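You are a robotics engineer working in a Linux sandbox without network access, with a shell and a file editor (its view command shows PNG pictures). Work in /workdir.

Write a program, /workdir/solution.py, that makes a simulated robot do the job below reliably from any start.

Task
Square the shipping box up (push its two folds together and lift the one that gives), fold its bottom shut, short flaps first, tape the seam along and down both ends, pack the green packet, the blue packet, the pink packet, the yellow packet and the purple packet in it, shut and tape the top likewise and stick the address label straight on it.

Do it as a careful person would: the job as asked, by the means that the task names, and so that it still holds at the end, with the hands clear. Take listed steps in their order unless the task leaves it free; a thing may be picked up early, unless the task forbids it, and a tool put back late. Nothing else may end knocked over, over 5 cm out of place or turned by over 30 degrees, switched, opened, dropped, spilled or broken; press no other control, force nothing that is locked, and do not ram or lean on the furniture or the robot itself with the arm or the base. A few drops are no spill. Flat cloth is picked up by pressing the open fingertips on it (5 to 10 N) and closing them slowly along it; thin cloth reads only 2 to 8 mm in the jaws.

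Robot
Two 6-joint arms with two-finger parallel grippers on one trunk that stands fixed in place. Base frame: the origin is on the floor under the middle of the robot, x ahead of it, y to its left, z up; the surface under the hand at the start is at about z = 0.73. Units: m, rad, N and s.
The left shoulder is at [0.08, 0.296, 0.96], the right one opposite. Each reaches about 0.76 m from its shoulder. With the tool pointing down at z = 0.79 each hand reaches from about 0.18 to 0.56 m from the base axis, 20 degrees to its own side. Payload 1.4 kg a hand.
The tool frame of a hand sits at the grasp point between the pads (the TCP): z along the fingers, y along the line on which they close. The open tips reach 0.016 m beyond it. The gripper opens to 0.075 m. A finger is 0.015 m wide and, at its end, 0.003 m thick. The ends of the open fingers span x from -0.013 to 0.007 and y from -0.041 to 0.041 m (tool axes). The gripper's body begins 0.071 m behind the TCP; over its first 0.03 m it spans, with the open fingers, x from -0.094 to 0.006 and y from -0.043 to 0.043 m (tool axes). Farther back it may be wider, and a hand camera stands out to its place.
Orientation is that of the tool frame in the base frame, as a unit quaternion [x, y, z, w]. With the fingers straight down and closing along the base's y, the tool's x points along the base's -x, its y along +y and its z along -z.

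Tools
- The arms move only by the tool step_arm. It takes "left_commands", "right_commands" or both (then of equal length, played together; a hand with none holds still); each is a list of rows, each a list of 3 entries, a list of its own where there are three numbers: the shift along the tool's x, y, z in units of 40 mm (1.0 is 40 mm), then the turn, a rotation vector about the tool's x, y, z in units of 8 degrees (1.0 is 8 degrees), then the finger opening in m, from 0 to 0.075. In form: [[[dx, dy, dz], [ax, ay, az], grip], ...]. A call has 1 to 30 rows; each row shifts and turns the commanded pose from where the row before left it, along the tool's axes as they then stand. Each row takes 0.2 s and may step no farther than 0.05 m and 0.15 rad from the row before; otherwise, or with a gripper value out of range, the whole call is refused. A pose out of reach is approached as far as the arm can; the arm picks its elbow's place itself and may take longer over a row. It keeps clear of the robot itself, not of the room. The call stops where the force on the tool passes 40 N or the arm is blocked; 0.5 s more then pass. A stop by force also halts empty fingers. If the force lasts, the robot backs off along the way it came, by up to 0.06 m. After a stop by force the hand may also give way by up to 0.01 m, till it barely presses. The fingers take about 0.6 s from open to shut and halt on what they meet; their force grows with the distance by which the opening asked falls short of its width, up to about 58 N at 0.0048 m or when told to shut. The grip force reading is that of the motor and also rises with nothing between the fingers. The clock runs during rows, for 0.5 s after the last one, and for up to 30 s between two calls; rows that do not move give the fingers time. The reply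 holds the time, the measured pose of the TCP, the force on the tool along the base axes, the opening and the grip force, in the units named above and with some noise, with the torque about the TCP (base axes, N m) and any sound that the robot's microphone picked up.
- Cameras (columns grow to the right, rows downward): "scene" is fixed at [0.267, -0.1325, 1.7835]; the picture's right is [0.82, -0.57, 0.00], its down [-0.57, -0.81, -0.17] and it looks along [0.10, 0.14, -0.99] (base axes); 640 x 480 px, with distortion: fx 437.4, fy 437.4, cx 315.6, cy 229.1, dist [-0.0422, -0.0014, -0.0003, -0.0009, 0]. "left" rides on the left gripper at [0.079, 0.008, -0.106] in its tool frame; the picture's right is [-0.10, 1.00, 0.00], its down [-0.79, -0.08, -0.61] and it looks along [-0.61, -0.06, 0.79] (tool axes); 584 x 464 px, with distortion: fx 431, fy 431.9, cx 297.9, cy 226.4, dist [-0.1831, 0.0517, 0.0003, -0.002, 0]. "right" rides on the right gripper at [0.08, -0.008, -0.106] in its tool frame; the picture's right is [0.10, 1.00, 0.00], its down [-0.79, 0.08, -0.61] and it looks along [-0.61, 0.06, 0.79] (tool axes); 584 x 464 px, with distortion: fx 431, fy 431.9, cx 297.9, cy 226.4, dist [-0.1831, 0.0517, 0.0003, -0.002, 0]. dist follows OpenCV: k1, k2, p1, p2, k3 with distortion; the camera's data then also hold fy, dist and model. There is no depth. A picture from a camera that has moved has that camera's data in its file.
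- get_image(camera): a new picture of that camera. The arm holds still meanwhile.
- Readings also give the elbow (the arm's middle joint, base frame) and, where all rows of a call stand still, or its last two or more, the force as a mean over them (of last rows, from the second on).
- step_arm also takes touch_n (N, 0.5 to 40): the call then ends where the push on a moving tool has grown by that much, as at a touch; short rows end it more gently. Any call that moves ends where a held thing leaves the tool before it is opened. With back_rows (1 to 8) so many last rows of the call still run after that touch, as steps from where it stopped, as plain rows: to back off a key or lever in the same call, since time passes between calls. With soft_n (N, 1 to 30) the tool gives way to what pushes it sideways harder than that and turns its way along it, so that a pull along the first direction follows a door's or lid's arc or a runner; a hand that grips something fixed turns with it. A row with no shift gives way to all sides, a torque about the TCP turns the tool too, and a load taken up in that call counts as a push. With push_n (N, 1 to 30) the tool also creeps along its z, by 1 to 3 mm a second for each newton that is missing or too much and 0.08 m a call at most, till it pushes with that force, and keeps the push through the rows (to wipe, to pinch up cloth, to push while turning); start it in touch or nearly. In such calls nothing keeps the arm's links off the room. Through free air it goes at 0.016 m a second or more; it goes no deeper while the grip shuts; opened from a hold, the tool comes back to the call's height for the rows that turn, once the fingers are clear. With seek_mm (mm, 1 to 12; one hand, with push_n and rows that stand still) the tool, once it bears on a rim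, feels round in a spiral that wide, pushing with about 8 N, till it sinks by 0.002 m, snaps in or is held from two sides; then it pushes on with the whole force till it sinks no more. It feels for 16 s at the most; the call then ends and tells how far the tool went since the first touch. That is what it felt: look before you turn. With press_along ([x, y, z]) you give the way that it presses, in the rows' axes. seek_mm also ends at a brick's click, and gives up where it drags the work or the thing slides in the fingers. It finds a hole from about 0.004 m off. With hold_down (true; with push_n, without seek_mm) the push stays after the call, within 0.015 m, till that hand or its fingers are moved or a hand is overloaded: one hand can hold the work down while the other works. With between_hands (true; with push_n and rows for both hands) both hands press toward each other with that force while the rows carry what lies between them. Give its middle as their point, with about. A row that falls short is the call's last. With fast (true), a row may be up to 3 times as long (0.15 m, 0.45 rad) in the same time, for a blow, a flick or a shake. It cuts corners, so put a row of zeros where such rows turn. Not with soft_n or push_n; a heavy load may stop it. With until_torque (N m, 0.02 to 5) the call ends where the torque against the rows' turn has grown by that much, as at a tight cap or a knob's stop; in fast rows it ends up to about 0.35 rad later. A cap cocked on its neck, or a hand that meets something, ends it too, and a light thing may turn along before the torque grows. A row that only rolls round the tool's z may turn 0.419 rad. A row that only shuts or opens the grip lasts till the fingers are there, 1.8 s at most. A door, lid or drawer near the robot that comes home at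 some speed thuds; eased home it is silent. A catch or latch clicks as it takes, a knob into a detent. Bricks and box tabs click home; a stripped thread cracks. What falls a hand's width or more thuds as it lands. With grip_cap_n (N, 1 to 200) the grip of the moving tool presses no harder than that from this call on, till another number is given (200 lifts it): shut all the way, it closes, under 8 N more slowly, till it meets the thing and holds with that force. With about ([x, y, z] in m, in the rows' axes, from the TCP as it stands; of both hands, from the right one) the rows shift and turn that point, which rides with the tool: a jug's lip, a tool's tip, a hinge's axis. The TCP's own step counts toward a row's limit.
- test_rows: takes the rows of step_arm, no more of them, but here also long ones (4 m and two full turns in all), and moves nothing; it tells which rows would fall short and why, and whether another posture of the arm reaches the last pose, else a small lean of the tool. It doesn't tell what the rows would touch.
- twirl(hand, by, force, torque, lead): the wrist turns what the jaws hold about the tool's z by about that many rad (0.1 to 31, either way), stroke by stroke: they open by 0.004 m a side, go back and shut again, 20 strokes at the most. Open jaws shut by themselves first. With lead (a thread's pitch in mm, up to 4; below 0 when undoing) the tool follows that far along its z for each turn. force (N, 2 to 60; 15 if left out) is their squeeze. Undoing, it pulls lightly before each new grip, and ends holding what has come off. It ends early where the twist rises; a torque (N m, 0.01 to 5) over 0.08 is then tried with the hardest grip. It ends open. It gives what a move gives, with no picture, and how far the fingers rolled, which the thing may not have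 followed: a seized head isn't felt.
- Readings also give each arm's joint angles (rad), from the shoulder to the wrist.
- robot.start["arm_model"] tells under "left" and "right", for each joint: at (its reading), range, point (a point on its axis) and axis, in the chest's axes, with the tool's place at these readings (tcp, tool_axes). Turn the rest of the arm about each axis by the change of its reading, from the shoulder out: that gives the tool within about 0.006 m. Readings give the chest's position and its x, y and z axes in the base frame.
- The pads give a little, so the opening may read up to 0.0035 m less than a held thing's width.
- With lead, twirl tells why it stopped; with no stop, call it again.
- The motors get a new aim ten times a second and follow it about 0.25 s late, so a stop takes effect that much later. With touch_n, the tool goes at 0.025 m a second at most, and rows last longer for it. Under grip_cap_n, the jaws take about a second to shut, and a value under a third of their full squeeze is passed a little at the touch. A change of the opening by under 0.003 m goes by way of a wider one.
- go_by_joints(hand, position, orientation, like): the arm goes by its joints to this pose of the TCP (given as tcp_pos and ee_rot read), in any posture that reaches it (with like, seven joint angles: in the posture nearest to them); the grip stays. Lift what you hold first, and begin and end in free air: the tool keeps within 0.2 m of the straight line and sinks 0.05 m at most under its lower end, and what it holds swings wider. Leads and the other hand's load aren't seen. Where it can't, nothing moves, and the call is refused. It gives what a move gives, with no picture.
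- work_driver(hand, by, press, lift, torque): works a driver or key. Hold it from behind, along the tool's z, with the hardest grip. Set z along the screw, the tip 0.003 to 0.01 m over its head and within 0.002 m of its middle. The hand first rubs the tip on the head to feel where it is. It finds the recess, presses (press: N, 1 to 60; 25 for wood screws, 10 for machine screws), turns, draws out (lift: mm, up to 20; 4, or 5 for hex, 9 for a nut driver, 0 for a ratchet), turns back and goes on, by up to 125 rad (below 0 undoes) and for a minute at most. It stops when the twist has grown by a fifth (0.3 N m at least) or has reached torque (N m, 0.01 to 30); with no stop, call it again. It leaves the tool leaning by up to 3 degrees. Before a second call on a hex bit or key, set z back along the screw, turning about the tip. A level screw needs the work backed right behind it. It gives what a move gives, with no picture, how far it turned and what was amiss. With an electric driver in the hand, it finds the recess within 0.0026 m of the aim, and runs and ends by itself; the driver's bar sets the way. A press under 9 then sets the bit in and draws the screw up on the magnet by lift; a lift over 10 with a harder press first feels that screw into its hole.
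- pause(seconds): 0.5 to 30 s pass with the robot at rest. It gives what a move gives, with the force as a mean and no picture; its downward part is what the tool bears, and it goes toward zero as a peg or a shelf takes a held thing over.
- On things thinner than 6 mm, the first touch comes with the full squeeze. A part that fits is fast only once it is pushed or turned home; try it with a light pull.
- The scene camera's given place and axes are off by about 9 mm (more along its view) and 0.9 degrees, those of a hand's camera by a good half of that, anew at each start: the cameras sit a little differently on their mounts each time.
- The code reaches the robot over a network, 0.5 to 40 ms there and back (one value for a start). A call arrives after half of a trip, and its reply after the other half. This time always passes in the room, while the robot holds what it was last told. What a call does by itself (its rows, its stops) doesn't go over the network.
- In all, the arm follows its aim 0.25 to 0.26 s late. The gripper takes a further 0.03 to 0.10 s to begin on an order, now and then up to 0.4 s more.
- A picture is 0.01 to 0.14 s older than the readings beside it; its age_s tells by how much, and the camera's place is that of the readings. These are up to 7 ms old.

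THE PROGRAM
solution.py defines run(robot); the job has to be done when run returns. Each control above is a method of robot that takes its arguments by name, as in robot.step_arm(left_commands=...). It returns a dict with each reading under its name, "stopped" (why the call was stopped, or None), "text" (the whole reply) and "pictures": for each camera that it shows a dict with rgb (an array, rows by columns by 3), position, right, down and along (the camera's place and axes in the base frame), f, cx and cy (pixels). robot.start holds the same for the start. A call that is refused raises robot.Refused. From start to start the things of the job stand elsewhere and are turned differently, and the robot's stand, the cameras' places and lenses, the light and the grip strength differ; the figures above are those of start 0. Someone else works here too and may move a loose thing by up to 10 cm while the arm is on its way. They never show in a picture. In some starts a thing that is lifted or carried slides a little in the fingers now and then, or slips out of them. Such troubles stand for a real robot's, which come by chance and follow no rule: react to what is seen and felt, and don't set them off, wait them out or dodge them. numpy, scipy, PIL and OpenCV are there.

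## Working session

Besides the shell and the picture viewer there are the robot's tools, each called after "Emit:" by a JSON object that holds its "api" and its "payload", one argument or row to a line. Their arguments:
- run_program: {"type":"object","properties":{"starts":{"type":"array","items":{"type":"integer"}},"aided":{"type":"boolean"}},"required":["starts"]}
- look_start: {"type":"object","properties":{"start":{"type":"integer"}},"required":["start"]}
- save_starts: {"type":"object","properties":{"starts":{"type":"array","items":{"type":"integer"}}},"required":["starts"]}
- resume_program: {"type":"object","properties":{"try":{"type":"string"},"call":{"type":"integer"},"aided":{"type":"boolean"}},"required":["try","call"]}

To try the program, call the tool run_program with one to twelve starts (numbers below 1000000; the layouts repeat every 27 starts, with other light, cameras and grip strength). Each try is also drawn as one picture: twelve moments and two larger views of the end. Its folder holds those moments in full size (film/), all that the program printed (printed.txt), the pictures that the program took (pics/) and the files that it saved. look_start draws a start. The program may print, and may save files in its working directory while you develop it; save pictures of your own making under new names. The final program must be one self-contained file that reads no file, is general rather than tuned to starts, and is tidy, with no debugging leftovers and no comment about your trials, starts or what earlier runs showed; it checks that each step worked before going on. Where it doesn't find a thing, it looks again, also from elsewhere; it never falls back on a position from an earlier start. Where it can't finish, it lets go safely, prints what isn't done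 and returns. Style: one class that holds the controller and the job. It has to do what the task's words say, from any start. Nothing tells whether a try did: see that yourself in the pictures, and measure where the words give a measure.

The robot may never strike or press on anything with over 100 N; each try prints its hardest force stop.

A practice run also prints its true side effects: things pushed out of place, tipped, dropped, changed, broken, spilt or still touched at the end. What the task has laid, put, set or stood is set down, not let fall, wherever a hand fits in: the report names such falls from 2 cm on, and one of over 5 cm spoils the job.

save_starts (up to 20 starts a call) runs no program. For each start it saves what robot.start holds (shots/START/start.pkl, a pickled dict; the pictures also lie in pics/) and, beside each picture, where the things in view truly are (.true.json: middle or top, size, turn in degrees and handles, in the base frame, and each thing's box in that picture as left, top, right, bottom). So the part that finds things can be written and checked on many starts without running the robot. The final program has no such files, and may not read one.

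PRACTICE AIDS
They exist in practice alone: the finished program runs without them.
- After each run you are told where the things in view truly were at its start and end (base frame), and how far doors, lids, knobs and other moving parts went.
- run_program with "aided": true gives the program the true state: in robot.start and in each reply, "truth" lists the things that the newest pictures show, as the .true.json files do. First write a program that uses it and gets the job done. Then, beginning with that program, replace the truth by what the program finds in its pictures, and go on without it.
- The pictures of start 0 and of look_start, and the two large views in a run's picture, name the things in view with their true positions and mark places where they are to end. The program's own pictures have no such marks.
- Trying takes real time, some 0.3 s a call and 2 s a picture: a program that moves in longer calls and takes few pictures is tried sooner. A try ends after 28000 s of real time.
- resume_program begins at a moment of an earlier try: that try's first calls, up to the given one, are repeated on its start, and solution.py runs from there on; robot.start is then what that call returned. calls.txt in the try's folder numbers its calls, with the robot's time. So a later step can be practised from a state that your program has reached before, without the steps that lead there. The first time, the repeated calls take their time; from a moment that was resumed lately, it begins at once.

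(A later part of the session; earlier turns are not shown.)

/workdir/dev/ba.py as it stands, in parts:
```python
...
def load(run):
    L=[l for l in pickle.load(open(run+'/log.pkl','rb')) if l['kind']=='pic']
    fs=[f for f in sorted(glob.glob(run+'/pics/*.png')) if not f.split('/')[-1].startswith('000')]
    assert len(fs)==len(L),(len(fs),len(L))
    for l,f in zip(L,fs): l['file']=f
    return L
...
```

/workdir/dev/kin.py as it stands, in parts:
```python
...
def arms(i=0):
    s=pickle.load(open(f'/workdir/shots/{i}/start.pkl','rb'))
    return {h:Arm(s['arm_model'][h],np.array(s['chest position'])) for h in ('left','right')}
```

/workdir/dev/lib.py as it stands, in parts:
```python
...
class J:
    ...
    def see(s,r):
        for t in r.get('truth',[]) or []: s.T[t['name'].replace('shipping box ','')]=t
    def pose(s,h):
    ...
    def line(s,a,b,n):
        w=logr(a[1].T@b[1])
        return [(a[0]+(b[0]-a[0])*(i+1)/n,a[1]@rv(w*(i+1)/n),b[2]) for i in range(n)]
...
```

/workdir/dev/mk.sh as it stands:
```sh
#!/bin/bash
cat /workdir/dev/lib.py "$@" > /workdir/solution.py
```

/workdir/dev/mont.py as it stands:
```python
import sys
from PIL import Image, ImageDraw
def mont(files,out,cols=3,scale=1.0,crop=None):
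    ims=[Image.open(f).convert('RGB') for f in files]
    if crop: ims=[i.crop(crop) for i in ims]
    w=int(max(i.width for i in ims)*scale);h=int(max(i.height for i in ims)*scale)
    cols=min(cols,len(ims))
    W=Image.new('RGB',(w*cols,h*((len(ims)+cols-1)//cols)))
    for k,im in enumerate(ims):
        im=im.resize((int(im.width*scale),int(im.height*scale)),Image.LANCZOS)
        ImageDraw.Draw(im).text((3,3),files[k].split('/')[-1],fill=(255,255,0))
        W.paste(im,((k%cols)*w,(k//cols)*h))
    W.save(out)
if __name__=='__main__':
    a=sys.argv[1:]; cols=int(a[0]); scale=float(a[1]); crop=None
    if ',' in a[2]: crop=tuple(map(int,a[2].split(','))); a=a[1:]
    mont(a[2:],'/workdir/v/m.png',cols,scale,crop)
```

```bash
cd /workdir
mkdir -p src; cat > src/00_head.py <<'E'
"""Square up, tape, pack, close and label a shipping box with two soft six-joint arms."""
import cv2
import numpy as np
from scipy.spatial.transform import Rotation

HANDS = ("left", "right")
SIDE = {"left": 1.0, "right": -1.0}
JOINTS = [0, 1, 3, 4, 5, 6]
X, Y, Z = np.eye(3)
OPEN = 0.075
TABLE = 0.73


def unit(v):
    v = np.asarray(v, float)
    return v / np.linalg.norm(v)


def turn(vector):
    """Rotation matrix of a rotation vector."""
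    return cv2.Rodrigues(np.asarray(vector, float))[0]


def about(axis, degrees):
    return turn(unit(axis) * np.radians(degrees))


def turn_of(matrix):
    """Rotation vector of a rotation matrix."""
    return Rotation.from_matrix(matrix).as_rotvec()


def axes(z, y):
    """Tool axes with the fingers along z, closing as nearly as possible along y."""
    z = unit(z)
    y = unit(y - z * np.dot(y, z))
    return np.column_stack([np.cross(y, z), y, z])


def skew(v):
    out = np.zeros(v.shape[:-1] + (3, 3))
    out[..., 2, 1], out[..., 0, 2], out[..., 1, 0] = v[..., 0], v[..., 1], v[..., 2]
    return out - np.swapaxes(out, -1, -2)


def cross(a, b):
    return a[..., [1, 2, 0]] * b[..., [2, 0, 1]] - a[..., [2, 0, 1]] * b[..., [1, 2, 0]]


E
cat > src/10_arm.py <<'E'
class BoxPacker:
    """Controller and job. Poses are true poses in the base frame, joint vectors are as the motors read them."""

    def __init__(self, robot):
        self.robot = robot
        self.state = robot.start
        self.chain, self.offset, self.mount, self.lens = {}, {}, {}, {}
        self.aim, self.goal, self.grip = {}, {}, {}
        self.load = {hand: None for hand in HANDS}
        chest = np.array(self.state["chest position"])
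        for hand in HANDS:
            model = self.state["arm_model"][hand]
            axis = np.array(model["axis"])[JOINTS]
            self.chain[hand] = dict(
                at=np.array(model["at"])[JOINTS], range=np.array(model["range"])[JOINTS],
                point=np.array(model["point"])[JOINTS] + chest, axis=axis / np.linalg.norm(axis, axis=1)[:, None],
                tcp=np.array(model["tcp"]) + chest,
                tool=Rotation.from_matrix(np.array(model["tool_axes"]).T).as_matrix())
            self.offset[hand] = np.zeros(6)
            self.aim[hand] = self.chain[hand]["at"].copy()
            self.goal[hand] = self.aim[hand].copy()
            self.grip[hand] = OPEN
        for name, picture in self.state["pictures"].items():
            place = np.array(picture["position"])
            rot = Rotation.from_matrix(np.column_stack([picture[k] for k in ("right", "down", "along")])).as_matrix()
            if name in HANDS:
                chain = self.chain[name]
                place, rot = chain["tool"].T @ (place - chain["tcp"]), chain["tool"].T @ rot
            self.mount[name] = (place, rot)
            self.lens[name] = (np.array([[picture["f"], 0, picture["cx"]], [0, picture["fy"], picture["cy"]], [0, 0, 1]]),
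                               np.array(picture["dist"], float))

    # ---------------------------------------------------------------- kinematics

    def forward(self, hand, q):
        """TCP, tool axes, and a point and the direction of each joint's axis."""
        chain = self.chain[hand]
        rot, shift = np.eye(3), np.zeros(3)
        points, spins = np.empty((6, 3)), np.empty((6, 3))
        for i in range(6):
            points[i], spins[i] = rot @ chain["point"][i] + shift, rot @ chain["axis"][i]
            step = turn(spins[i] * (q[i] - chain["at"][i]))
            rot, shift = step @ rot, step @ (shift - points[i]) + points[i]
        return rot @ chain["tcp"] + shift, rot @ chain["tool"], points, spins

    def sag(self, hand, q):
        """How far the links lie from the motors' readings under their own weight and the load."""
        tcp, rot, points, spins = self.forward(hand, q)
        centres = np.vstack([(points[1:5] + points[2:6]) / 2, tcp + rot @ [-0.035, 0, -0.095]])
        masses = np.array([1.3, 0.9, 0.45, 0.35, 0.75])
        if self.load[hand]:
            mass, centre = self.load[hand]
            centres[4] = (centres[4] * masses[4] + (tcp + rot @ centre) * mass) / (masses[4] + mass)
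            masses[4] += mass
        torque = np.zeros(6)
        for i in range(1, 6):
            lever = masses[i - 1:] @ (centres[i - 1:] - points[i])
            torque[i] = 9.81 * (spins[i, 1] * lever[0] - spins[i, 0] * lever[1])
        return np.radians(torque * [0, 0.04, 0.04, 0.25, 0.25, 0.25] + 0.15 * np.tanh(torque / 0.05))

    def true_joints(self, hand, q):
        return q + self.offset[hand] + self.sag(hand, q)

    def pose_at(self, hand, q):
        return self.forward(hand, self.true_joints(hand, q))[:2]

    def joints(self, hand):
        return np.array(self.state[hand + "_joint angles"])[JOINTS]

    def pose(self, hand):
        """Where the hand truly is."""
        return self.pose_at(hand, self.joints(hand))

    def target(self, hand):
        """Where the hand was last sent."""
        return self.pose_at(hand, self.goal[hand])

    def solve(self, hand, place, rot, seed, margin=0.05):
        """Joint readings that put the hand at a pose, near the seed; None if it is out of reach."""
        low, high = self.chain[hand]["range"].T
        weight = np.array([1, 1, 1, 0.25, 0.25, 0.25])
        q = np.array(seed, float)
        for i in range(40):
            if i % 4 == 0:
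                bias = self.true_joints(hand, q) - q
            tcp, tool, points, spins = self.forward(hand, q + bias)
            error = np.r_[place - tcp, turn_of(rot @ tool.T)] * weight
            if np.linalg.norm(error) < 1e-4:
                return q
            jac = np.vstack([cross(spins, tcp - points).T, spins.T]) * weight[:, None]
            step = jac.T @ np.linalg.solve(jac @ jac.T + 2e-5 * np.eye(6), error)
            moved = np.clip(q + step * min(1.0, 0.4 / np.abs(step).max()), low + margin, high - margin)
            if np.abs(moved - q).max() < 1e-5:
                break
            q = moved
        return None

    def posture(self, hand, place, rot, margin=0.05):
        """Elbow-up joint readings for a pose, whatever the arm's present posture."""
        chain = self.chain[hand]
        wrist = place + rot @ [-0.044, 0, -0.165] - chain["point"][0]
        seed = np.array([-SIDE[hand] * np.arctan2(wrist[1], wrist[0]), 0.3, 1.7, 0.0, np.pi / 2, 0.0])
        tool, _, spins = self.forward(hand, seed)[1:]
        seed[3] = np.clip(np.arctan2(np.cross(tool[:, 2], rot[:, 2]) @ spins[3], tool[:, 2] @ rot[:, 2]), -1.4, 1.4)
        tool, _, spins = self.forward(hand, seed)[1:]
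        seed[4] += np.clip(np.arctan2(np.cross(tool[:, 2], rot[:, 2]) @ spins[4], tool[:, 2] @ rot[:, 2]), -1.4, 1.4)
        tool, _, spins = self.forward(hand, seed)[1:]
        seed[5] = np.clip(np.arctan2(np.cross(tool[:, 0], rot[:, 0]) @ spins[5], tool[:, 0] @ rot[:, 0]), -2.0, 2.0)
        return self.solve(hand, place, rot, seed, margin)

E
cat > src/20_move.py <<'E'
    # ---------------------------------------------------------------- motion

    def send(self, tracks, **options):
        """Play joint tracks (hand -> list of (joints, opening), a row each). False if the robot stopped early."""
        count = max(len(track) for track in tracks.values())
        for first in range(0, count, 30):
            commands = {}
            for hand, track in tracks.items():
                place, rot = self.forward(hand, self.aim[hand])[:2]
                rows = []
                for i in range(first, min(count, first + 30)):
                    self.aim[hand], self.grip[hand] = track[min(i, len(track) - 1)]
                    new_place, new_rot = self.forward(hand, self.aim[hand])[:2]
                    rows.append([(rot.T @ (new_place - place) / 0.04).tolist(),
                                 (np.degrees(turn_of(rot.T @ new_rot)) / 8).tolist(), float(self.grip[hand])])
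                    place, rot = new_place, new_rot
                commands[hand + "_commands"] = rows
            self.state = self.robot.step_arm(**commands, **options)
            if self.state["stopped"] or "out of reach" in self.state["text"]:
                for hand in tracks:
                    self.aim[hand] = self.joints(hand)
                    self.goal[hand] = self.joints(hand)
                return False
        return True

    def rows_between(self, a, b, speed):
        return max(1, int(np.ceil(max(np.linalg.norm(b[0] - a[0]) / min(0.045, speed * 0.2),
                                      np.linalg.norm(turn_of(a[1].T @ b[1])) / min(0.13, speed * 0.8)))))

    def swing(self, speed=0.25, **goals):
        """Go to joint readings on straight lines in joint space."""
        count = 1
        for hand, q in goals.items():
            poses = [self.forward(hand, self.aim[hand] + (q - self.aim[hand]) * s) for s in np.linspace(0, 1, 9)]
            steps = [max(np.linalg.norm(b[0] - a[0]) / min(0.045, speed * 0.2),
                         np.linalg.norm(turn_of(a[1].T @ b[1])) / min(0.135, speed * 0.8)) for a, b in zip(poses, poses[1:])]
            count = max(count, int(np.ceil(8 * max(steps))))
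        tracks = {hand: [(self.aim[hand] + (q - self.aim[hand]) * (i + 1) / count, self.grip[hand]) for i in range(count)]
                  for hand, q in goals.items()}
        self.goal.update(goals)
        return self.send(tracks)

E
cat > src/30_calib.py <<'E'
    # ---------------------------------------------------------------- cameras

    def camera_pose(self, name, q=None):
        place, rot = self.mount[name]
        if name == "scene":
            return place, rot
        tcp, tool = self.pose_at(name, self.joints(name) if q is None else q)
        return tcp + tool @ place, tool @ rot

    def look(self, name):
        """A new picture, with the calibrated place of its camera."""
        place, rot = self.camera_pose(name)
        return dict(name=name, rgb=np.ascontiguousarray(self.robot.get_image(camera=name)["pictures"][name]["rgb"]),
                    place=place, rot=rot, q=None if name == "scene" else self.joints(name))

    def project(self, view, points):
        """Pixels of points; those behind the camera or far outside its lens come out negative."""
        matrix, (k1, k2, p1, p2, _) = self.lens[view["name"]]
        local = (points - view["place"]) @ view["rot"]
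        depth = np.maximum(local[..., 2], 1e-3)
        x, y = local[..., 0] / depth, local[..., 1] / depth
        r2 = x * x + y * y
        gain = 1 + k1 * r2 + k2 * r2 * r2
        u = (x * gain + 2 * p1 * x * y + p2 * (r2 + 2 * x * x)) * matrix[0, 0] + matrix[0, 2]
        v = (y * gain + 2 * p2 * x * y + p1 * (r2 + 2 * y * y)) * matrix[1, 1] + matrix[1, 2]
        return np.where((r2 < 1.5)[..., None], np.stack([u, v], -1), -99.0)

    def undistort(self, view, pixels):
        matrix, dist = self.lens[view["name"]]
        pixels = np.asarray(pixels, float).reshape(-1, 1, 2)
        return cv2.undistortPointsIter(pixels, matrix, dist, None, None, (3, 30, 1e-6))[:, 0]

    def rays(self, view, pixels):
        flat = self.undistort(view, pixels)
        rays = np.c_[flat, np.ones(len(flat))] @ view["rot"].T
        return rays / np.linalg.norm(rays, axis=1)[:, None]

    def on_plane(self, view, pixels, height):
        rays = self.rays(view, pixels)
        return view["place"] + rays * ((height - view["place"][2]) / rays[:, 2:])

    def clear_of_gripper(self, view):
        """Mask of the pixels that the open gripper does not cover."""
        mask = np.full(view["rgb"].shape[:2], 255, np.uint8)
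        if view["name"] in HANDS:
            place, rot = self.mount[view["name"]]
            own = dict(name=view["name"], place=place, rot=rot)
            hulls = [[(x, s * y, z) for x, y, z in ((0.012, 0.033, 0.02), (0.012, 0.048, 0.02), (-0.02, 0.033, 0.02),
                                                   (0.012, 0.062, -0.06), (-0.07, 0.033, -0.07), (0.012, 0.033, -0.07),
                                                   (-0.07, 0.09, -0.07))] for s in (1, -1)]
            for hull in hulls:
                pixels = self.project(own, np.array(hull))
                cv2.fillConvexPoly(mask, cv2.convexHull(pixels[pixels[:, 1] > 0].astype(np.int32)), 0)
            mask[int(0.77 * len(mask)):] = 0
        return mask

    # ---------------------------------------------------------------- calibration

    def find_tracks(self, views):
        """Features seen in three or more views: rows of (view, point, x, y) and a first guess of the points."""
        sift, matcher = cv2.SIFT_create(1500, contrastThreshold=0.012, enable_precise_upscale=True), cv2.BFMatcher()
        found = []
        for view in views:
            grey = cv2.cvtColor(view["rgb"], cv2.COLOR_RGB2GRAY)
            keys, codes = sift.detectAndCompute(grey, self.clear_of_gripper(view))
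            found.append((self.undistort(view, [key.pt for key in keys]), np.sqrt(codes / codes.sum(1)[:, None])))
        parent = {}

        def root(node):
            while parent.setdefault(node, node) != node:
                node = parent[node]
            return node

        for i, (flat_i, codes_i) in enumerate(found):
            for k, (flat_k, codes_k) in enumerate(found[:i]):
                pairs = np.array([(a.queryIdx, a.trainIdx) for a, b in matcher.knnMatch(codes_i, codes_k, k=2)
                                  if a.distance < 0.75 * b.distance])
                if len(pairs) < 10:
                    continue
                good = cv2.findEssentialMat(flat_i[pairs[:, 0]], flat_k[pairs[:, 1]], np.eye(3), cv2.RANSAC, 0.999, 0.0025)[1]
                if good is not None and good.sum() >= 10:
                    for a, b in pairs[good[:, 0] > 0]:
                        parent[root((i, a))] = root((k, b))
        groups = {}
        for node in list(parent):
            groups.setdefault(root(node), []).append(node)
        rows, points = [], []
        for group in groups.values():
            if len(group) < 3 or len({i for i, _ in group}) < len(group):
                continue
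            rays = np.array([unit(views[i]["rot"] @ np.r_[found[i][0][a], 1]) for i, a in group])
            eyes = np.array([views[i]["place"] for i, _ in group])
            across = np.eye(3) - rays[:, :, None] * rays[:, None]
            if np.linalg.eigvalsh(across.sum(0))[0] < 0.03:
                continue
            point = np.linalg.solve(across.sum(0), np.einsum("nij,nj->i", across, eyes))
            agree = np.sum((point - eyes) * rays, 1) / np.linalg.norm(point - eyes, axis=1)
            if 0.65 < point[2] < 1.15 and agree.min() > np.cos(0.14):
                rows += [(i, len(points), *found[i][0][a]) for i, a in group]
                points.append(point)
        return np.array(rows), np.array(points)

    def adjust(self, views, rows, points):
        """Bundle adjustment for the joints' offsets and the cameras' mounts. Returns good features per view."""
        count = len(views)
        cam, pt, seen = rows[:, 0].astype(int), rows[:, 1].astype(int), rows[:, 2:]
        places, rots = np.array([v["place"] for v in views]), np.array([v["rot"] for v in views])
        given = dict(self.mount)
        slot = {"left": 6 * count, "right": 6 * count + 12, "scene": 6 * count + 24}
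        arm_spread = np.r_[np.radians([1.5, 0.7, 0.7, 2.5, 2.5, 3.0]), [0.004] * 3, np.radians([0.35] * 3)]
        spread = np.r_[arm_spread, arm_spread, [0.01] * 3, np.radians([0.8] * 3)]
        unknown = np.zeros(30)
        for i in range(30):
            arm = points[pt] - places[cam]
            local = np.einsum("nji,nj->ni", rots[cam], arm)
            error = (local[:, :2] / local[:, 2:] - seen) * 430
            lens = np.zeros((len(local), 2, 3))
            lens[:, 0, 0] = lens[:, 1, 1] = 430 / local[:, 2]
            lens[:, :, 2] = -430 * local[:, :2] / local[:, 2:] ** 2
            by_point = lens @ rots[cam].transpose(0, 2, 1)
            by_cam = np.concatenate([-by_point, by_point @ skew(arm)], 2)
            size = np.linalg.norm(error, axis=1)
            scale = max(0.5, 20 * 0.78 ** i)
            weight = (1 / (1 + (size / scale) ** 2) / scale ** 2)[:, None, None]
            normal, slope = np.zeros((6 * count + 30, 6 * count + 30)), np.zeros(6 * count + 30)
            point_normal, point_slope = np.tile(np.eye(3) * 100, (len(points), 1, 1)), np.zeros((len(points), 3))
            np.add.at(point_normal, pt, weight * by_point.transpose(0, 2, 1) @ by_point)
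            np.add.at(point_slope, pt, np.einsum("nij,ni->nj", by_point * weight, error))
            link = np.zeros((count + 5, len(points), 6, 3))
            link[cam, pt] = weight * by_cam.transpose(0, 2, 1) @ by_point
            for k, view in enumerate(views):
                name, own = view["name"], slice(6 * k, 6 * k + 6)
                jac = (by_cam * np.sqrt(weight))[cam == k].reshape(-1, 6)
                normal[own, own] += jac.T @ jac
                slope[own] += jac.T @ (error * np.sqrt(weight[:, 0]))[cam == k].ravel()
                place, rot = self.camera_pose(name, view["q"])
                jac = np.zeros((6, len(slope)))
                jac[:, own] = np.eye(6)
                if name == "scene":
                    jac[:, slot[name]:] = -np.eye(6)
                    trust = np.full(6, 1e4)
                else:
                    _, tool, pivots, spins = self.forward(name, self.true_joints(name, view["q"]))
                    jac[:, slot[name]:slot[name] + 6] = -np.vstack([cross(spins, place - pivots).T, spins.T])
                    jac[:, slot[name] + 6:slot[name] + 12] = -np.kron(np.eye(2), tool)
                    trust = 1 / np.r_[[0.0007] * 3, np.radians([0.12] * 3)]
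                jac *= trust[:, None]
                normal += jac.T @ jac
                slope += jac.T @ (np.r_[places[k] - place, turn_of(rots[k] @ rot.T)] * trust)
            normal[-30:, -30:] += np.diag(spread ** -2.0)
            slope[-30:] += unknown / spread ** 2
            inverse = np.linalg.inv(point_normal)
            reduced = (link @ inverse).transpose(0, 2, 1, 3).reshape(len(slope), -1)
            link = link.transpose(0, 2, 1, 3).reshape(len(slope), -1)
            step = -np.linalg.solve(normal - reduced @ link.T, slope - reduced @ point_slope.ravel())
            points = points - np.einsum("nij,nj->ni", inverse, point_slope + (link.T @ step).reshape(-1, 3))
            moves = step[:-30].reshape(-1, 6)
            places, rots = places + moves[:, :3], Rotation.from_rotvec(moves[:, 3:]).as_matrix() @ rots
            unknown += step[-30:]
            self.offset = {"left": unknown[:6].copy(), "right": unknown[12:18].copy()}
            for name, change in (("left", unknown[6:12]), ("right", unknown[18:24]), ("scene", unknown[24:])):
                self.mount[name] = (given[name][0] + change[:3], turn(change[3:]) @ given[name][1])
        for view, place, rot in zip(views, places, rots):
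            view["place"], view["rot"] = place, rot
        return np.bincount(cam[size < 1.5], minlength=count)

E
cat > dev/core.py <<'E'
import glob,sys,pickle,json,types
import numpy as np
np.set_printoptions(precision=4,suppress=True,linewidth=200)
exec(compile(''.join(open(f).read() for f in sorted(glob.glob('/workdir/src/*.py'))),'solution','exec'))
def offline(i=0):
    s=pickle.load(open(f'/workdir/shots/{i}/start.pkl','rb'))
    return BoxPacker(types.SimpleNamespace(start=s))
def truth(i):
    T={}
    for c in ['scene','left','right']:
        for t in json.load(open(f'/workdir/shots/{i}/pics/000_{c}.true.json'))['things']: T[t['name'].replace('shipping box ','')]=t
    return T
def imread(f): return cv2.imread(f)[:,:,::-1].copy()
def imwrite(f,a): cv2.imwrite(f,np.ascontiguousarray(a[:,:,::-1]) if a.ndim==3 else a)
def draw(b,view,img,pts,col=(0,255,0),s=1,closed=False,n=10):
    pts=np.array(pts,float)
    if closed: pts=np.vstack([pts,pts[:1]])
    for a,c in zip(pts,pts[1:]):
        px=b.project(view,a+(c-a)*np.linspace(0,1,n)[:,None])
        for u,v in zip(px,px[1:]):
            if u[0]>-90 and v[0]>-90: cv2.line(img,tuple(np.round(((u+.5)*s-.5)*16).astype(int)),tuple(np.round(((v+.5)*s-.5)*16).astype(int)),col,1,cv2.LINE_AA,4)
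def ortho(b,view,z,x0=0.15,x1=0.8,y0=-0.3,y1=0.6,res=0.001):
    xs=np.arange(x1,x0,-res);ys=np.arange(y1,y0,-res)
    px=b.project(view,np.stack([*np.meshgrid(xs,ys,indexing='ij'),np.full((len(xs),len(ys)),z)],-1)).astype('f')
    return cv2.remap(view['rgb'],px[...,0],px[...,1],cv2.INTER_CUBIC)
E
cat > dev/t_cal.py <<'E'
from core import *
import time
def oldviews(b,run):
    L=[l for l in pickle.load(open(run+'/log.pkl','rb')) if l['kind']=='pic']
    fs=[f for f in sorted(glob.glob(run+'/pics/*.png')) if not f.split('/')[-1].startswith('000')]
    V=[]
    for l,f in zip(L,fs):
        h=l['cam'];q=None if h=='scene' else np.array(l[h+'_joint angles'])[JOINTS]
        p,R=b.camera_pose(h,q);V.append(dict(name=h,rgb=imread(f),q=q,place=p,rot=R))
    return V
if __name__=='__main__':
  for s in (3,16,9):
    for sub in (slice(None),[0]+list(range(1,49,3)),[0]+list(range(2,49,3))):
        b=offline(s);V=oldviews(b,'/workdir/runs/005_start%d'%s);V=V[sub] if isinstance(sub,slice) else [V[i] for i in sub]
        m0=dict(b.mount);t=time.time();rows,pts=b.find_tracks(V);t1=time.time();cnt=b.adjust(V,rows,pts)
        print(s,len(V),'%.1f %.1f'%(t1-t,time.time()-t1),cnt[0],np.median(cnt),*[np.degrees(b.offset[h]).round(1) for h in HANDS],*[((b.mount[h][0]-m0[h][0])*1000).round(1) for h in b.mount])
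        if isinstance(sub,slice) and s==3:
            T=truth(s);ims=[]
            for v in [V[0],V[9],V[14],V[25],V[27],V[48]]:
                im=v['rgb'].copy();im[b.clear_of_gripper(v)==0]//=2
                for n,t in T.items():
                    if 'packet' in n or 'label' in n:
                        draw(b,v,im,[np.r_[t['centre'][:2],t['foot_top_z'][1]]+about(Z,t['yaw'])@[a*t['size'][0]/2,c*t['size'][1]/2,0] for a,c in((1,1),(1,-1),(-1,-1),(-1,1))],closed=True)
                ims.append(im[:464,:584])
            imwrite('/workdir/v/a.png',np.vstack([np.hstack(ims[:3]),np.hstack(ims[3:])]))
E
cd dev; python3 t_cal.py
```

```text
3 49 34.9 1.5 89 106.0 [-1.5 -0.1  0.5  0.7 -2.3 -0.5] [ 1.2 -0.3  0.4 -0.9  1.6  4.5] [ 9.  -3.8  1.1] [1.3 5.6 0.4] [-6.8 -1.1  8.4]
3 17 4.1 0.3 75 88.0 [-1.8 -0.2  0.5  0.7 -2.2 -0.7] [ 1.4 -0.4  0.1 -0.9  1.6  4.5] [-0.6 -1.9  0.9] [2.4 5.2 0.5] [-5.4 -1.   6.5]
3 17 5.9 0.3 79 79.0 [-1.8 -0.   0.7  0.5 -2.3 -0.5] [ 1.5 -0.1  0.  -0.6  1.7  4.4] [ 7.4 -4.2  0.4] [1.2 5.9 0.4] [-5.2 -0.8  6.5]
16 49 28.2 1.2 97 76.0 [ 1.7 -0.5 -0.6 -2.4 -2.8  0.7] [-2.2 -0.7  0.   3.8  1.7  0.8] [-14.9 -12.   15.1] [ 3.8  1.2 -1.4] [ 5.9  1.3 -4.3]
16 17 4.0 0.3 65 61.0 [ 1.6 -0.9  0.5 -3.2 -2.8  0.8] [-2.  -0.7  0.3  3.3  2.   0.9] [ -5.  -13.1  14.5] [ 3.8  1.3 -1.4] [ 4.2  1.3 -3. ]
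16 17 4.9 0.3 73 72.0 [ 1.5  0.3 -1.6 -1.4 -2.9  0.7] [-2.  -0.3 -0.3  4.   1.6  1. ] [-13.8 -13.4  15.5] [ 3.4  1.2 -1.2] [ 5.6  3.5 -6.9]
9 49 13.7 1.0 96 36.0 [-1.1  0.2 -0.5  1.2 -1.8 -0.3] [ 0.1 -0.5  0.  -0.6 -1.  -0.3] [-2.7  2.9 13.3] [ 6.8 -3.1 -9.9] [ 3.1  6.3 -0.1]
9 17 1.9 0.3 67 26.0 [-1.2  0.3 -0.2  0.9 -2.  -0.4] [ 0.2 -0.4 -0.2 -0.5 -1.  -0.1] [ 0.1  2.  11.2] [ 7.7 -3.3 -8.6] [ 3.3  6.6 -1.1]
9 17 2.2 0.3 55 21.0 [-1.3  0.3  0.2  0.4 -1.6 -0.3] [ 0.5 -0.4  0.5 -1.3 -1.  -0.3] [-1.6  7.   8.5] [ 5.9 -2.6 -8.9] [ 3.   7.1 -1.8]
```

View /workdir/v/a.png

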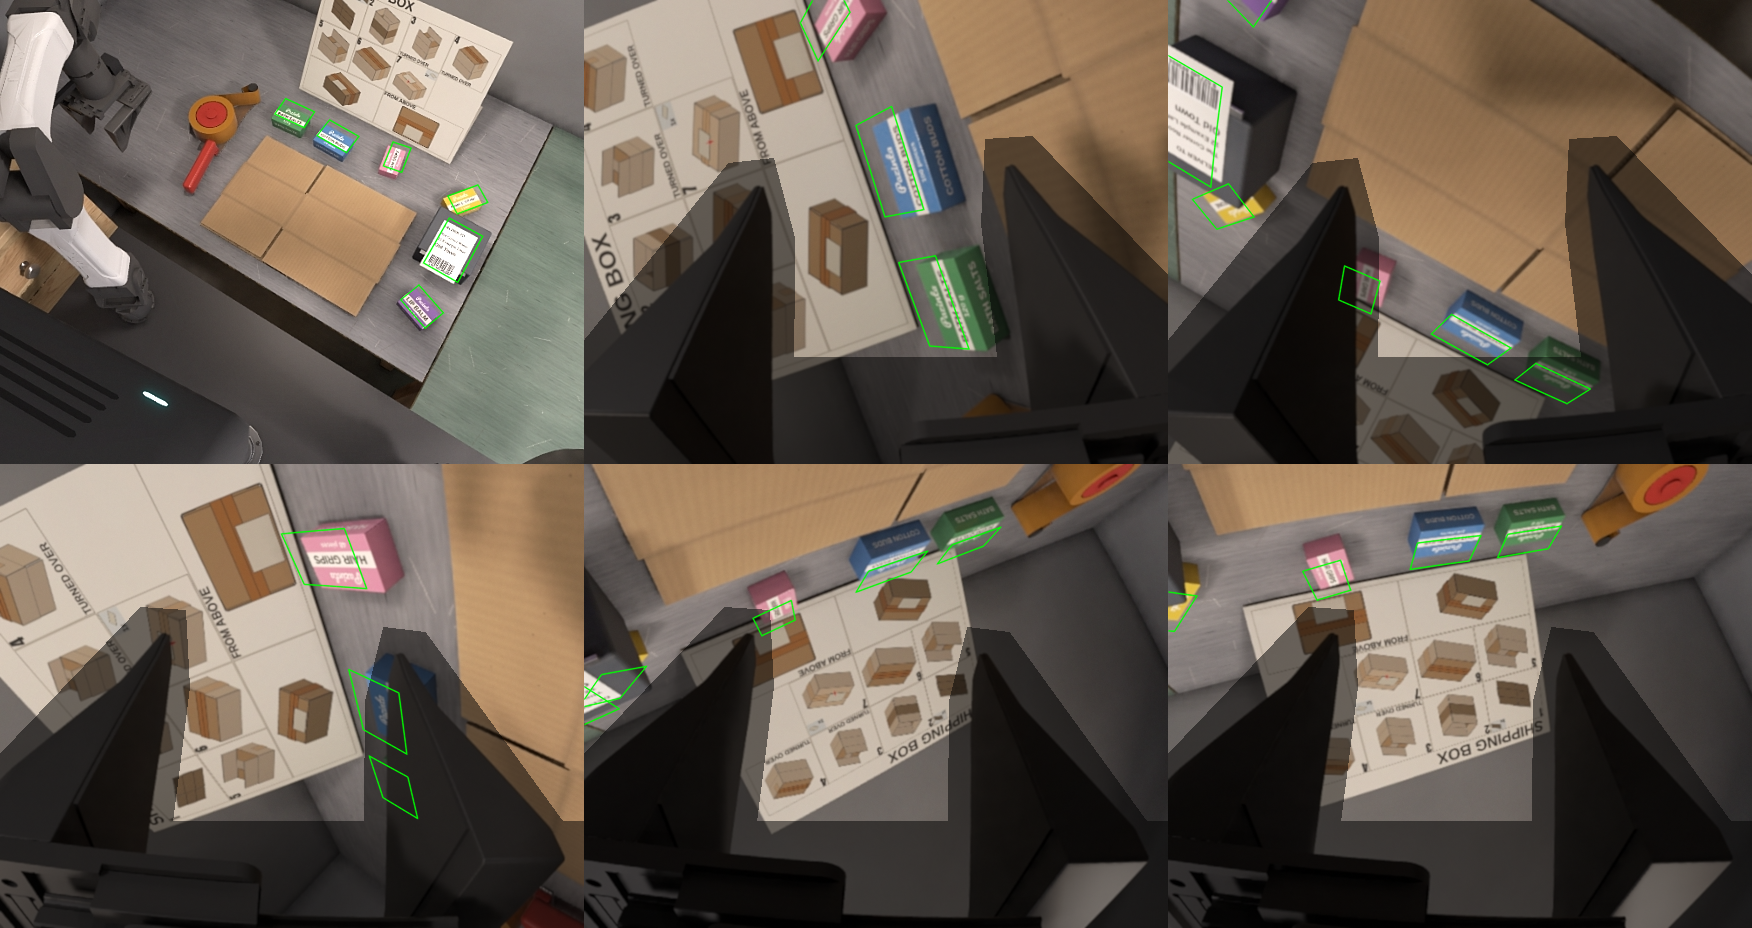

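```bash
cd /workdir/dev; cat > t_anchor.py <<'E'
from core import *
from t_cal import oldviews
from scipy.optimize import least_squares
from scipy.ndimage import map_coordinates
def outline(T):
    P=[];D=[]
    for n,t in T.items():
        if 'packet' in n or n=='address label':
            z=0.805 if 'label' in n else t['foot_top_z'][1]
            c=[np.r_[t['centre'][:2],z]+about(Z,t['yaw'])@[a*t['size'][0]/2,k*t['size'][1]/2,0] for a,k in((1,1),(1,-1),(-1,-1),(-1,1))]
            for a,k in zip(c,c[1:]+c[:1]):
                for s in np.linspace(.2,.8,4):P.append(a+(k-a)*s);D.append(unit(k-a))
    return np.array(P),np.array(D)
def anchor(b,V,T,x0=None):
    """similarity taking truth -> reconstruction"""
    P,D=outline(T);C=np.array([.5,0,.75])
    S=lambda x,P:(P-C)@turn(x[3:6]).T*(1+x[6])+C+x[:3]
    G=[cv2.GaussianBlur(v['rgb'].astype('f'),(0,0),0.8) for v in V];M=[b.clear_of_gripper(v) for v in V]
    def meas(x,rad):
        out=[]
        for v,g,m in zip(V,G,M):
            a=b.project(v,S(x,P));t=b.project(v,S(x,P+D*0.002))-a
            ok=(a>10).all(1)&(a<np.array(m.shape[::-1])-10).all(1);ok[ok]&=m[a[ok,1].astype(int),a[ok,0].astype(int)]>0
            if not ok.any(): out.append(None);continue
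            n=t[ok][:,::-1]*[1,-1];n/=np.linalg.norm(n,axis=1)[:,None];s=np.arange(-rad,rad+.01,0.5)
            px=(a[ok][:,None]+n[:,None]*s[:,None]).astype('f');pr=cv2.remap(g,px[...,0],px[...,1],cv2.INTER_LINEAR)
            gr=np.linalg.norm(np.gradient(pr,axis=1),axis=2);k=gr.argmax(1)
            out.append((ok,px[np.arange(len(k)),k],n,gr[:,len(s)//2]))
        return out
    best=max(((np.mean(np.concatenate([o[3] for o in meas(np.r_[dx,dy,dz,0,0,0,0],1) if o])),dx,dy,dz) for dx in np.arange(-.021,.022,.003) for dy in np.arange(-.012,.013,.003) for dz in (-.008,0,.008)))
    x=np.r_[best[1:],0,0,0,0]
    for rad in (8,6,5,4,3,3,2,2):
        ms=meas(x,rad)
        f=lambda x:np.concatenate([((b.project(v,S(x,P[o[0]]))-o[1])*o[2]).sum(1) for v,o in zip(V,ms) if o])
        r=least_squares(f,x,loss='cauchy',f_scale=rad/4,x_scale=1e-3);x=r.x
    print('anchor',(x[:3]*1000).round(1),np.degrees(x[3:6]).round(2),x[6].round(4),'med px',np.median(abs(r.fun)).round(2))
    return x
if __name__=='__main__':
  for s in (3,16,9):
    b=offline(s);V=oldviews(b,'/workdir/runs/005_start%d'%s)
    rows,pts=b.find_tracks(V);cnt=b.adjust(V,rows,pts)
    x=anchor(b,V,truth(s))
    R,t,_,c2=pickle.load(open('/workdir/runs/005_start%d/free.pkl'%s,'rb'))
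    pickle.dump((V,cnt,x,rows,pts),open('/tmp/anch%d.pkl'%s,'wb'))
E
python3 t_anchor.py
```

```text
anchor [-7.5  5.2 -6.2] [-0.07  1.01  0.63] -0.0031 med px 0.48
anchor [ -4.3 -21.5   0.5] [-0.23  0.38 -2.67] -0.001 med px 0.49
anchor [-4.2  2.6 -3.5] [-0.1   0.84  0.48] 0.0007 med px 0.02
```

```bash
cd /workdir/dev; cat > t_fit2.py <<'E'
from core import *
from scipy.optimize import least_squares
for s in (3,16,9):
    V,cnt,x,rows,pts=pickle.load(open('/tmp/anch%d.pkl'%s,'rb'))
    R,t,Xp,c2=pickle.load(open('/workdir/runs/005_start%d/free.pkl'%s,'rb'))
    ok=(cnt>45)&(c2>45)
    # similarity free -> constrained, then to truth
    A=t[ok];B=np.array([v['place'] for v in V])[ok];Rm=Rotation.from_matrix(np.array([v['rot'] for v in V])[ok]@R[ok].transpose(0,2,1)).mean().as_matrix()
    a=(A-A.mean(0))@Rm.T;sc=(a*(B-B.mean(0))).sum()/(a*a).sum()
    t=(t-A.mean(0))@Rm.T*sc+B.mean(0);R=Rm@R
    C=np.array([.5,0,.75]);t=((t-C-x[:3])/(1+x[6]))@turn(x[3:6])+C;R=turn(x[3:6]).T@R
    b=offline(s)
    print(s,'scene err',(t[0]-b.mount['scene'][0])*1000,np.degrees(turn_of(R[0]@b.mount['scene'][1].T)))
    for h in HANDS:
        idx=[i for i,v in enumerate(V) if v['name']==h and ok[i]]
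        for mode in ('joints','base'):
            def f(p):
                o=[]
                for i in idx:
                    tcp,tool=b.forward(h,b.true_joints(h,V[i]['q'])+p[:6])[:2]
                    pl=tcp+tool@(b.mount[h][0]+p[6:9]);ro=tool@turn(p[9:12])@b.mount[h][1]
                    if mode=='base':
                        c=b.chain[h]['point'][0];pl=turn(p[15:18])@(pl-c)+c+p[12:15];ro=turn(p[15:18])@ro
                    o.append(np.r_[(pl-t[i])*1000,turn_of(ro@R[i].T)*300])
                return np.r_[np.concatenate(o),p*10,p[11]*300,p[17]*300]
            r=least_squares(f,np.zeros(18),method='lm');p=r.x;e=r.fun[:6*len(idx)].reshape(-1,6)
            print('  ',h,mode,'rms',np.sqrt((e**2).mean(0)).round(1),'dq',np.degrees(p[:6]).round(1),'mnt',(p[6:9]*1000).round(1),np.degrees(p[9:12]).round(1),'base',(p[12:15]*1000).round(1),np.degrees(p[15:]).round(1))
E
python3 t_fit2.py
```

```text
3 scene err [-0.8086 -3.7209  3.5734] [0.3838 0.6783 0.3121]
   left joints rms [1.2 1.6 1.4 1.6 1.2 0.9] dq [-1.2 -0.4 -0.8  1.4 -2.3 -0.9] mnt [-7.8 -2.  12. ] [-0.4  0.2  0. ] base [0. 0. 0.] [0. 0. 0.]
   left base rms [0.7 0.8 0.7 0.3 0.7 0.8] dq [-0.7 -0.1  0.5  0.7 -2.2 -0.4] mnt [-6.9 -1.9  9.7] [-0.2  0.3  0. ] base [6.5 1.7 0.5] [-0. -1.  0.]
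   right joints rms [1.1 1.2 0.8 2.  1.3 0.7] dq [ 0.5 -1.   0.6 -1.1  1.8  4.2] mnt [ 1.9  6.1 -1.1] [0.1 0.2 0. ] base [0. 0. 0.] [0. 0. 0.]
   right base rms [0.5 0.7 0.7 0.4 0.4 0.6] dq [ 0.7  0.1  0.3 -1.   1.7  4.5] mnt [1.4 5.7 1.7] [-0.1  0.3  0. ] base [-0.5 -2.9  1.1] [ 0.2 -1.1  0. ]
16 scene err [ -7.0727 -12.6589  13.0203] [ 0.6822 -0.8969 -0.2953]
   left joints rms [4.2 2.7 2.7 1.5 1.8 1.7] dq [ 0.1 -1.5  1.8 -3.9 -1.9  1.3] mnt [  9.3   1.  -10.8] [ 0.   0.2 -0. ] base [0. 0. 0.] [0. 0. 0.]
   left base rms [1.1 1.1 0.9 1.3 1.6 1.5] dq [-0.8 -0.3 -0.5 -2.7 -2.7  0.8] mnt [ 5.4  0.3 -1.9] [-0.2  0.1 -0. ] base [-12.8   3.2   0.2] [ 0.1 -0.4  0. ]
   right joints rms [3.5 3.8 2.8 1.2 2.2 1.4] dq [-0.5  1.  -2.9  4.7  1.2  0.1] mnt [ 2.7 -0.8  6. ] [0.4 0.4 0. ] base [0. 0. 0.] [0. 0. 0.]
   right base rms [0.6 0.9 0.6 0.5 0.5 0.7] dq [ 0.7 -0.7  0.4  3.4  1.7  0.9] mnt [ 3.2  1.3 -0.6] [0.4 0.5 0. ] base [16.9 -1.1 -1.9] [ 0.3 -0.4  0. ]
9 scene err [-9.1034 -1.4017 12.9294] [-0.0323 -0.2201  0.5243]
   left joints rms [1.6 0.9 0.8 0.7 0.6 0.8] dq [-0.9 -0.4 -0.3  1.  -1.6 -0.7] mnt [2.3 4.8 2.7] [-0.6 -0.2  0. ] base [0. 0. 0.] [0. 0. 0.]
   left base rms [1.3 0.8 0.6 0.5 0.4 0.7] dq [-0.5 -0.2 -0.9  1.5 -1.7 -0.2] mnt [2.4 5.4 2.1] [-0.5  0.   0. ] base [ 2.3  2.9 -2.8] [ 0.2 -0.5  0. ]
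   right joints rms [1.  1.3 1.1 1.5 0.8 1.2] dq [-0.2 -0.7  0.3 -1.3 -0.6 -0.2] mnt [  8.2  -3.2 -11.5] [-0.1 -0.  -0. ] base [0. 0. 0.] [0. 0. 0.]
   right base rms [0.4 0.6 0.6 0.4 0.3 1.2] dq [-0.4  0.1  0.6 -1.6 -0.9 -0.2] mnt [ 7.4 -3.7 -7.9] [-0.1 -0.  -0. ] base [-2.3 -0.3  3.8] [ 0.3 -0.9 -0. ]
```

```bash
cd /workdir/dev
cat > t_poses.py <<'E'
from core import *
b=offline(9);rng=np.random.default_rng(0)
for q in ([-0.5,-0.3,1.7,1.2,1.57,0],[-0.45,-0.5,1.9,1.1,1.57,0],[-0.45,-0.6,2.0,1.2,1.57,0]):
    p,R,P,A=b.forward('left',np.array(q));print(p,R[:,2],P[2],P[3])
def cands(h):
    out=[];sg=SIDE[h]
    while len(out)<700:
        q=np.array([rng.uniform(-0.3,1.0),rng.uniform(-0.5,0.8),rng.uniform(1.0,2.5),rng.uniform(-0.2,1.4),rng.uniform(0.7,2.4),rng.uniform(-1.8,1.8)])
        p,R,P,A=b.forward(h,q);c=p+R@b.mount[h][0];Rc=R@b.mount[h][1]
        if not(0.9<p[2]<1.1 and 0.2<p[0]<0.52 and -0.08<p[1]*sg<0.42 and c[2]>0.98 and c[0]>0.2):continue
        d=Rc@unit([0,-0.2,1]);
        if d[2]>-0.65:continue
        hit=c+d*(0.75-c[2])/d[2]
        if not(0.45<hit[0]<0.62 and (0.0<hit[1]<0.36 if h=='left' else -0.15<hit[1]<0.2)):continue
        J=np.c_[np.vstack([cross(A,c-P).T,A.T]),np.kron(np.eye(2),R),np.vstack([np.c_[np.eye(3),-skew(c-[.5,0,.75]),c-[.5,0,.75]],np.c_[np.zeros((3,3)),np.eye(3),np.zeros(3)]])]
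        out.append((q,J/np.r_[[.001]*3,[.003]*3][:,None],p,hit))
    return out
for h in HANDS:
    C=cands(h);prior=np.diag(np.r_[np.radians([1.5,.7,.7,2.5,2.5,3]),[.005]*3,np.radians([.35]*3),[.02]*3,[.03]*3,.02]**-2.)
    sel=list(range(8))
    for it in range(4):
        for k in range(8):
            H=prior+sum(C[i][1].T@C[i][1] for j,i in enumerate(sel) if j!=k)
            sel[k]=max((i for i in range(len(C)) if i not in sel[:k]+sel[k+1:]),key=lambda i:np.linalg.slogdet(H+C[i][1].T@C[i][1])[1])
    import itertools
    park=np.array([-0.45,-0.5,1.9,1.1,1.57,0])
    def cost(a,c):
        ps=[b.forward(h,a+(c-a)*s) for s in np.linspace(0,1,7)]
        return np.abs(a-c).max()+(10 if min(p[0][2] for p in ps)<0.88 or max(p[0][0] for p in ps)>0.55 else 0)
    Q=[C[i][0].round(1) for i in sel]+[park];M=[[cost(a,c) for a in Q] for c in Q]
    o=min(itertools.permutations(range(8)),key=lambda o:sum(M[i][k] for i,k in zip((8,)+o,o+(8,))))
    print(h,sum(M[i][k] for i,k in zip((8,)+o,o+(8,))))
    for i in o: print(Q[i].tolist(),C[sel[i]][2].round(2),C[sel[i]][3].round(2))
E
python3 t_poses.py
```

```text
[0.2877 0.4241 1.0844] [ 0.4528  0.2464 -0.8569] [0.0091 0.2721 1.2122] [0.2121 0.383  1.313 ]
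[0.27   0.4012 1.0736] [ 0.5393  0.2595 -0.8012] [-0.0359  0.2535  1.1917] [0.1723 0.3541 1.2924]
[0.2296 0.3817 1.05  ] [ 0.4645  0.2234 -0.8569] [-0.0562  0.2437  1.1779] [0.1521 0.3443 1.2786]
left 31.2
[-0.3, -0.3, 1.9, 1.2, 1.4, -1.4] [0.31 0.38 1.05] [0.49 0.2  0.75]
[0.9, 0.2, 2.2, 0.1, 2.3, -1.6] [0.4  0.08 0.93] [0.54 0.02 0.75]
[0.6, 0.8, 1.3, 1.3, 2.2, -1.7] [0.48 0.2  0.9 ] [0.47 0.27 0.75]
[-0.2, 0.5, 1.3, 1.1, 1.5, -1.1] [0.49 0.41 0.98] [0.62 0.32 0.75]
[0.8, 0.8, 1.1, 1.3, 1.8, 1.3] [ 0.37 -0.03  0.9 ] [0.46 0.01 0.75]
[0.6, 0.0, 1.5, 1.3, 1.4, 1.5] [0.29 0.04 1.08] [0.45 0.02 0.75]
[-0.2, 0.6, 1.2, 1.3, 1.5, 1.7] [0.49 0.32 0.93] [0.48 0.36 0.75]
[-0.3, 0.1, 2.4, 0.1, 0.8, 1.4] [0.4  0.24 0.92] [0.54 0.18 0.75]
right 12.199999999999998
[1.0, 0.5, 1.1, 1.3, 1.8, 1.6] [0.31 0.07 0.99] [0.48 0.01 0.75]
[-0.2, 0.5, 1.4, 1.4, 0.8, 1.8] [ 0.47 -0.23  1.02] [ 0.46 -0.12  0.75]
[0.4, -0.0, 2.3, 0.0, 0.8, 1.8] [ 0.33 -0.02  0.99] [0.49 0.18 0.75]
[-0.2, 0.7, 1.4, 1.3, 0.8, -0.1] [ 0.42 -0.27  0.91] [ 0.51 -0.12  0.75]
[0.7, 0.7, 1.1, 0.9, 1.4, -1.3] [0.49 0.02 0.91] [0.49 0.15 0.75]
[0.9, 0.7, 1.2, 1.1, 2.3, -1.8] [0.45 0.   0.97] [ 0.52 -0.04  0.75]
[-0.0, -0.5, 1.9, 1.2, 1.5, -1.7] [ 0.32 -0.33  1.08] [ 0.48 -0.14  0.75]
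[0.7, -0.1, 2.4, 0.1, 2.2, -1.7] [ 0.4  -0.18  0.95] [ 0.55 -0.15  0.75]
```

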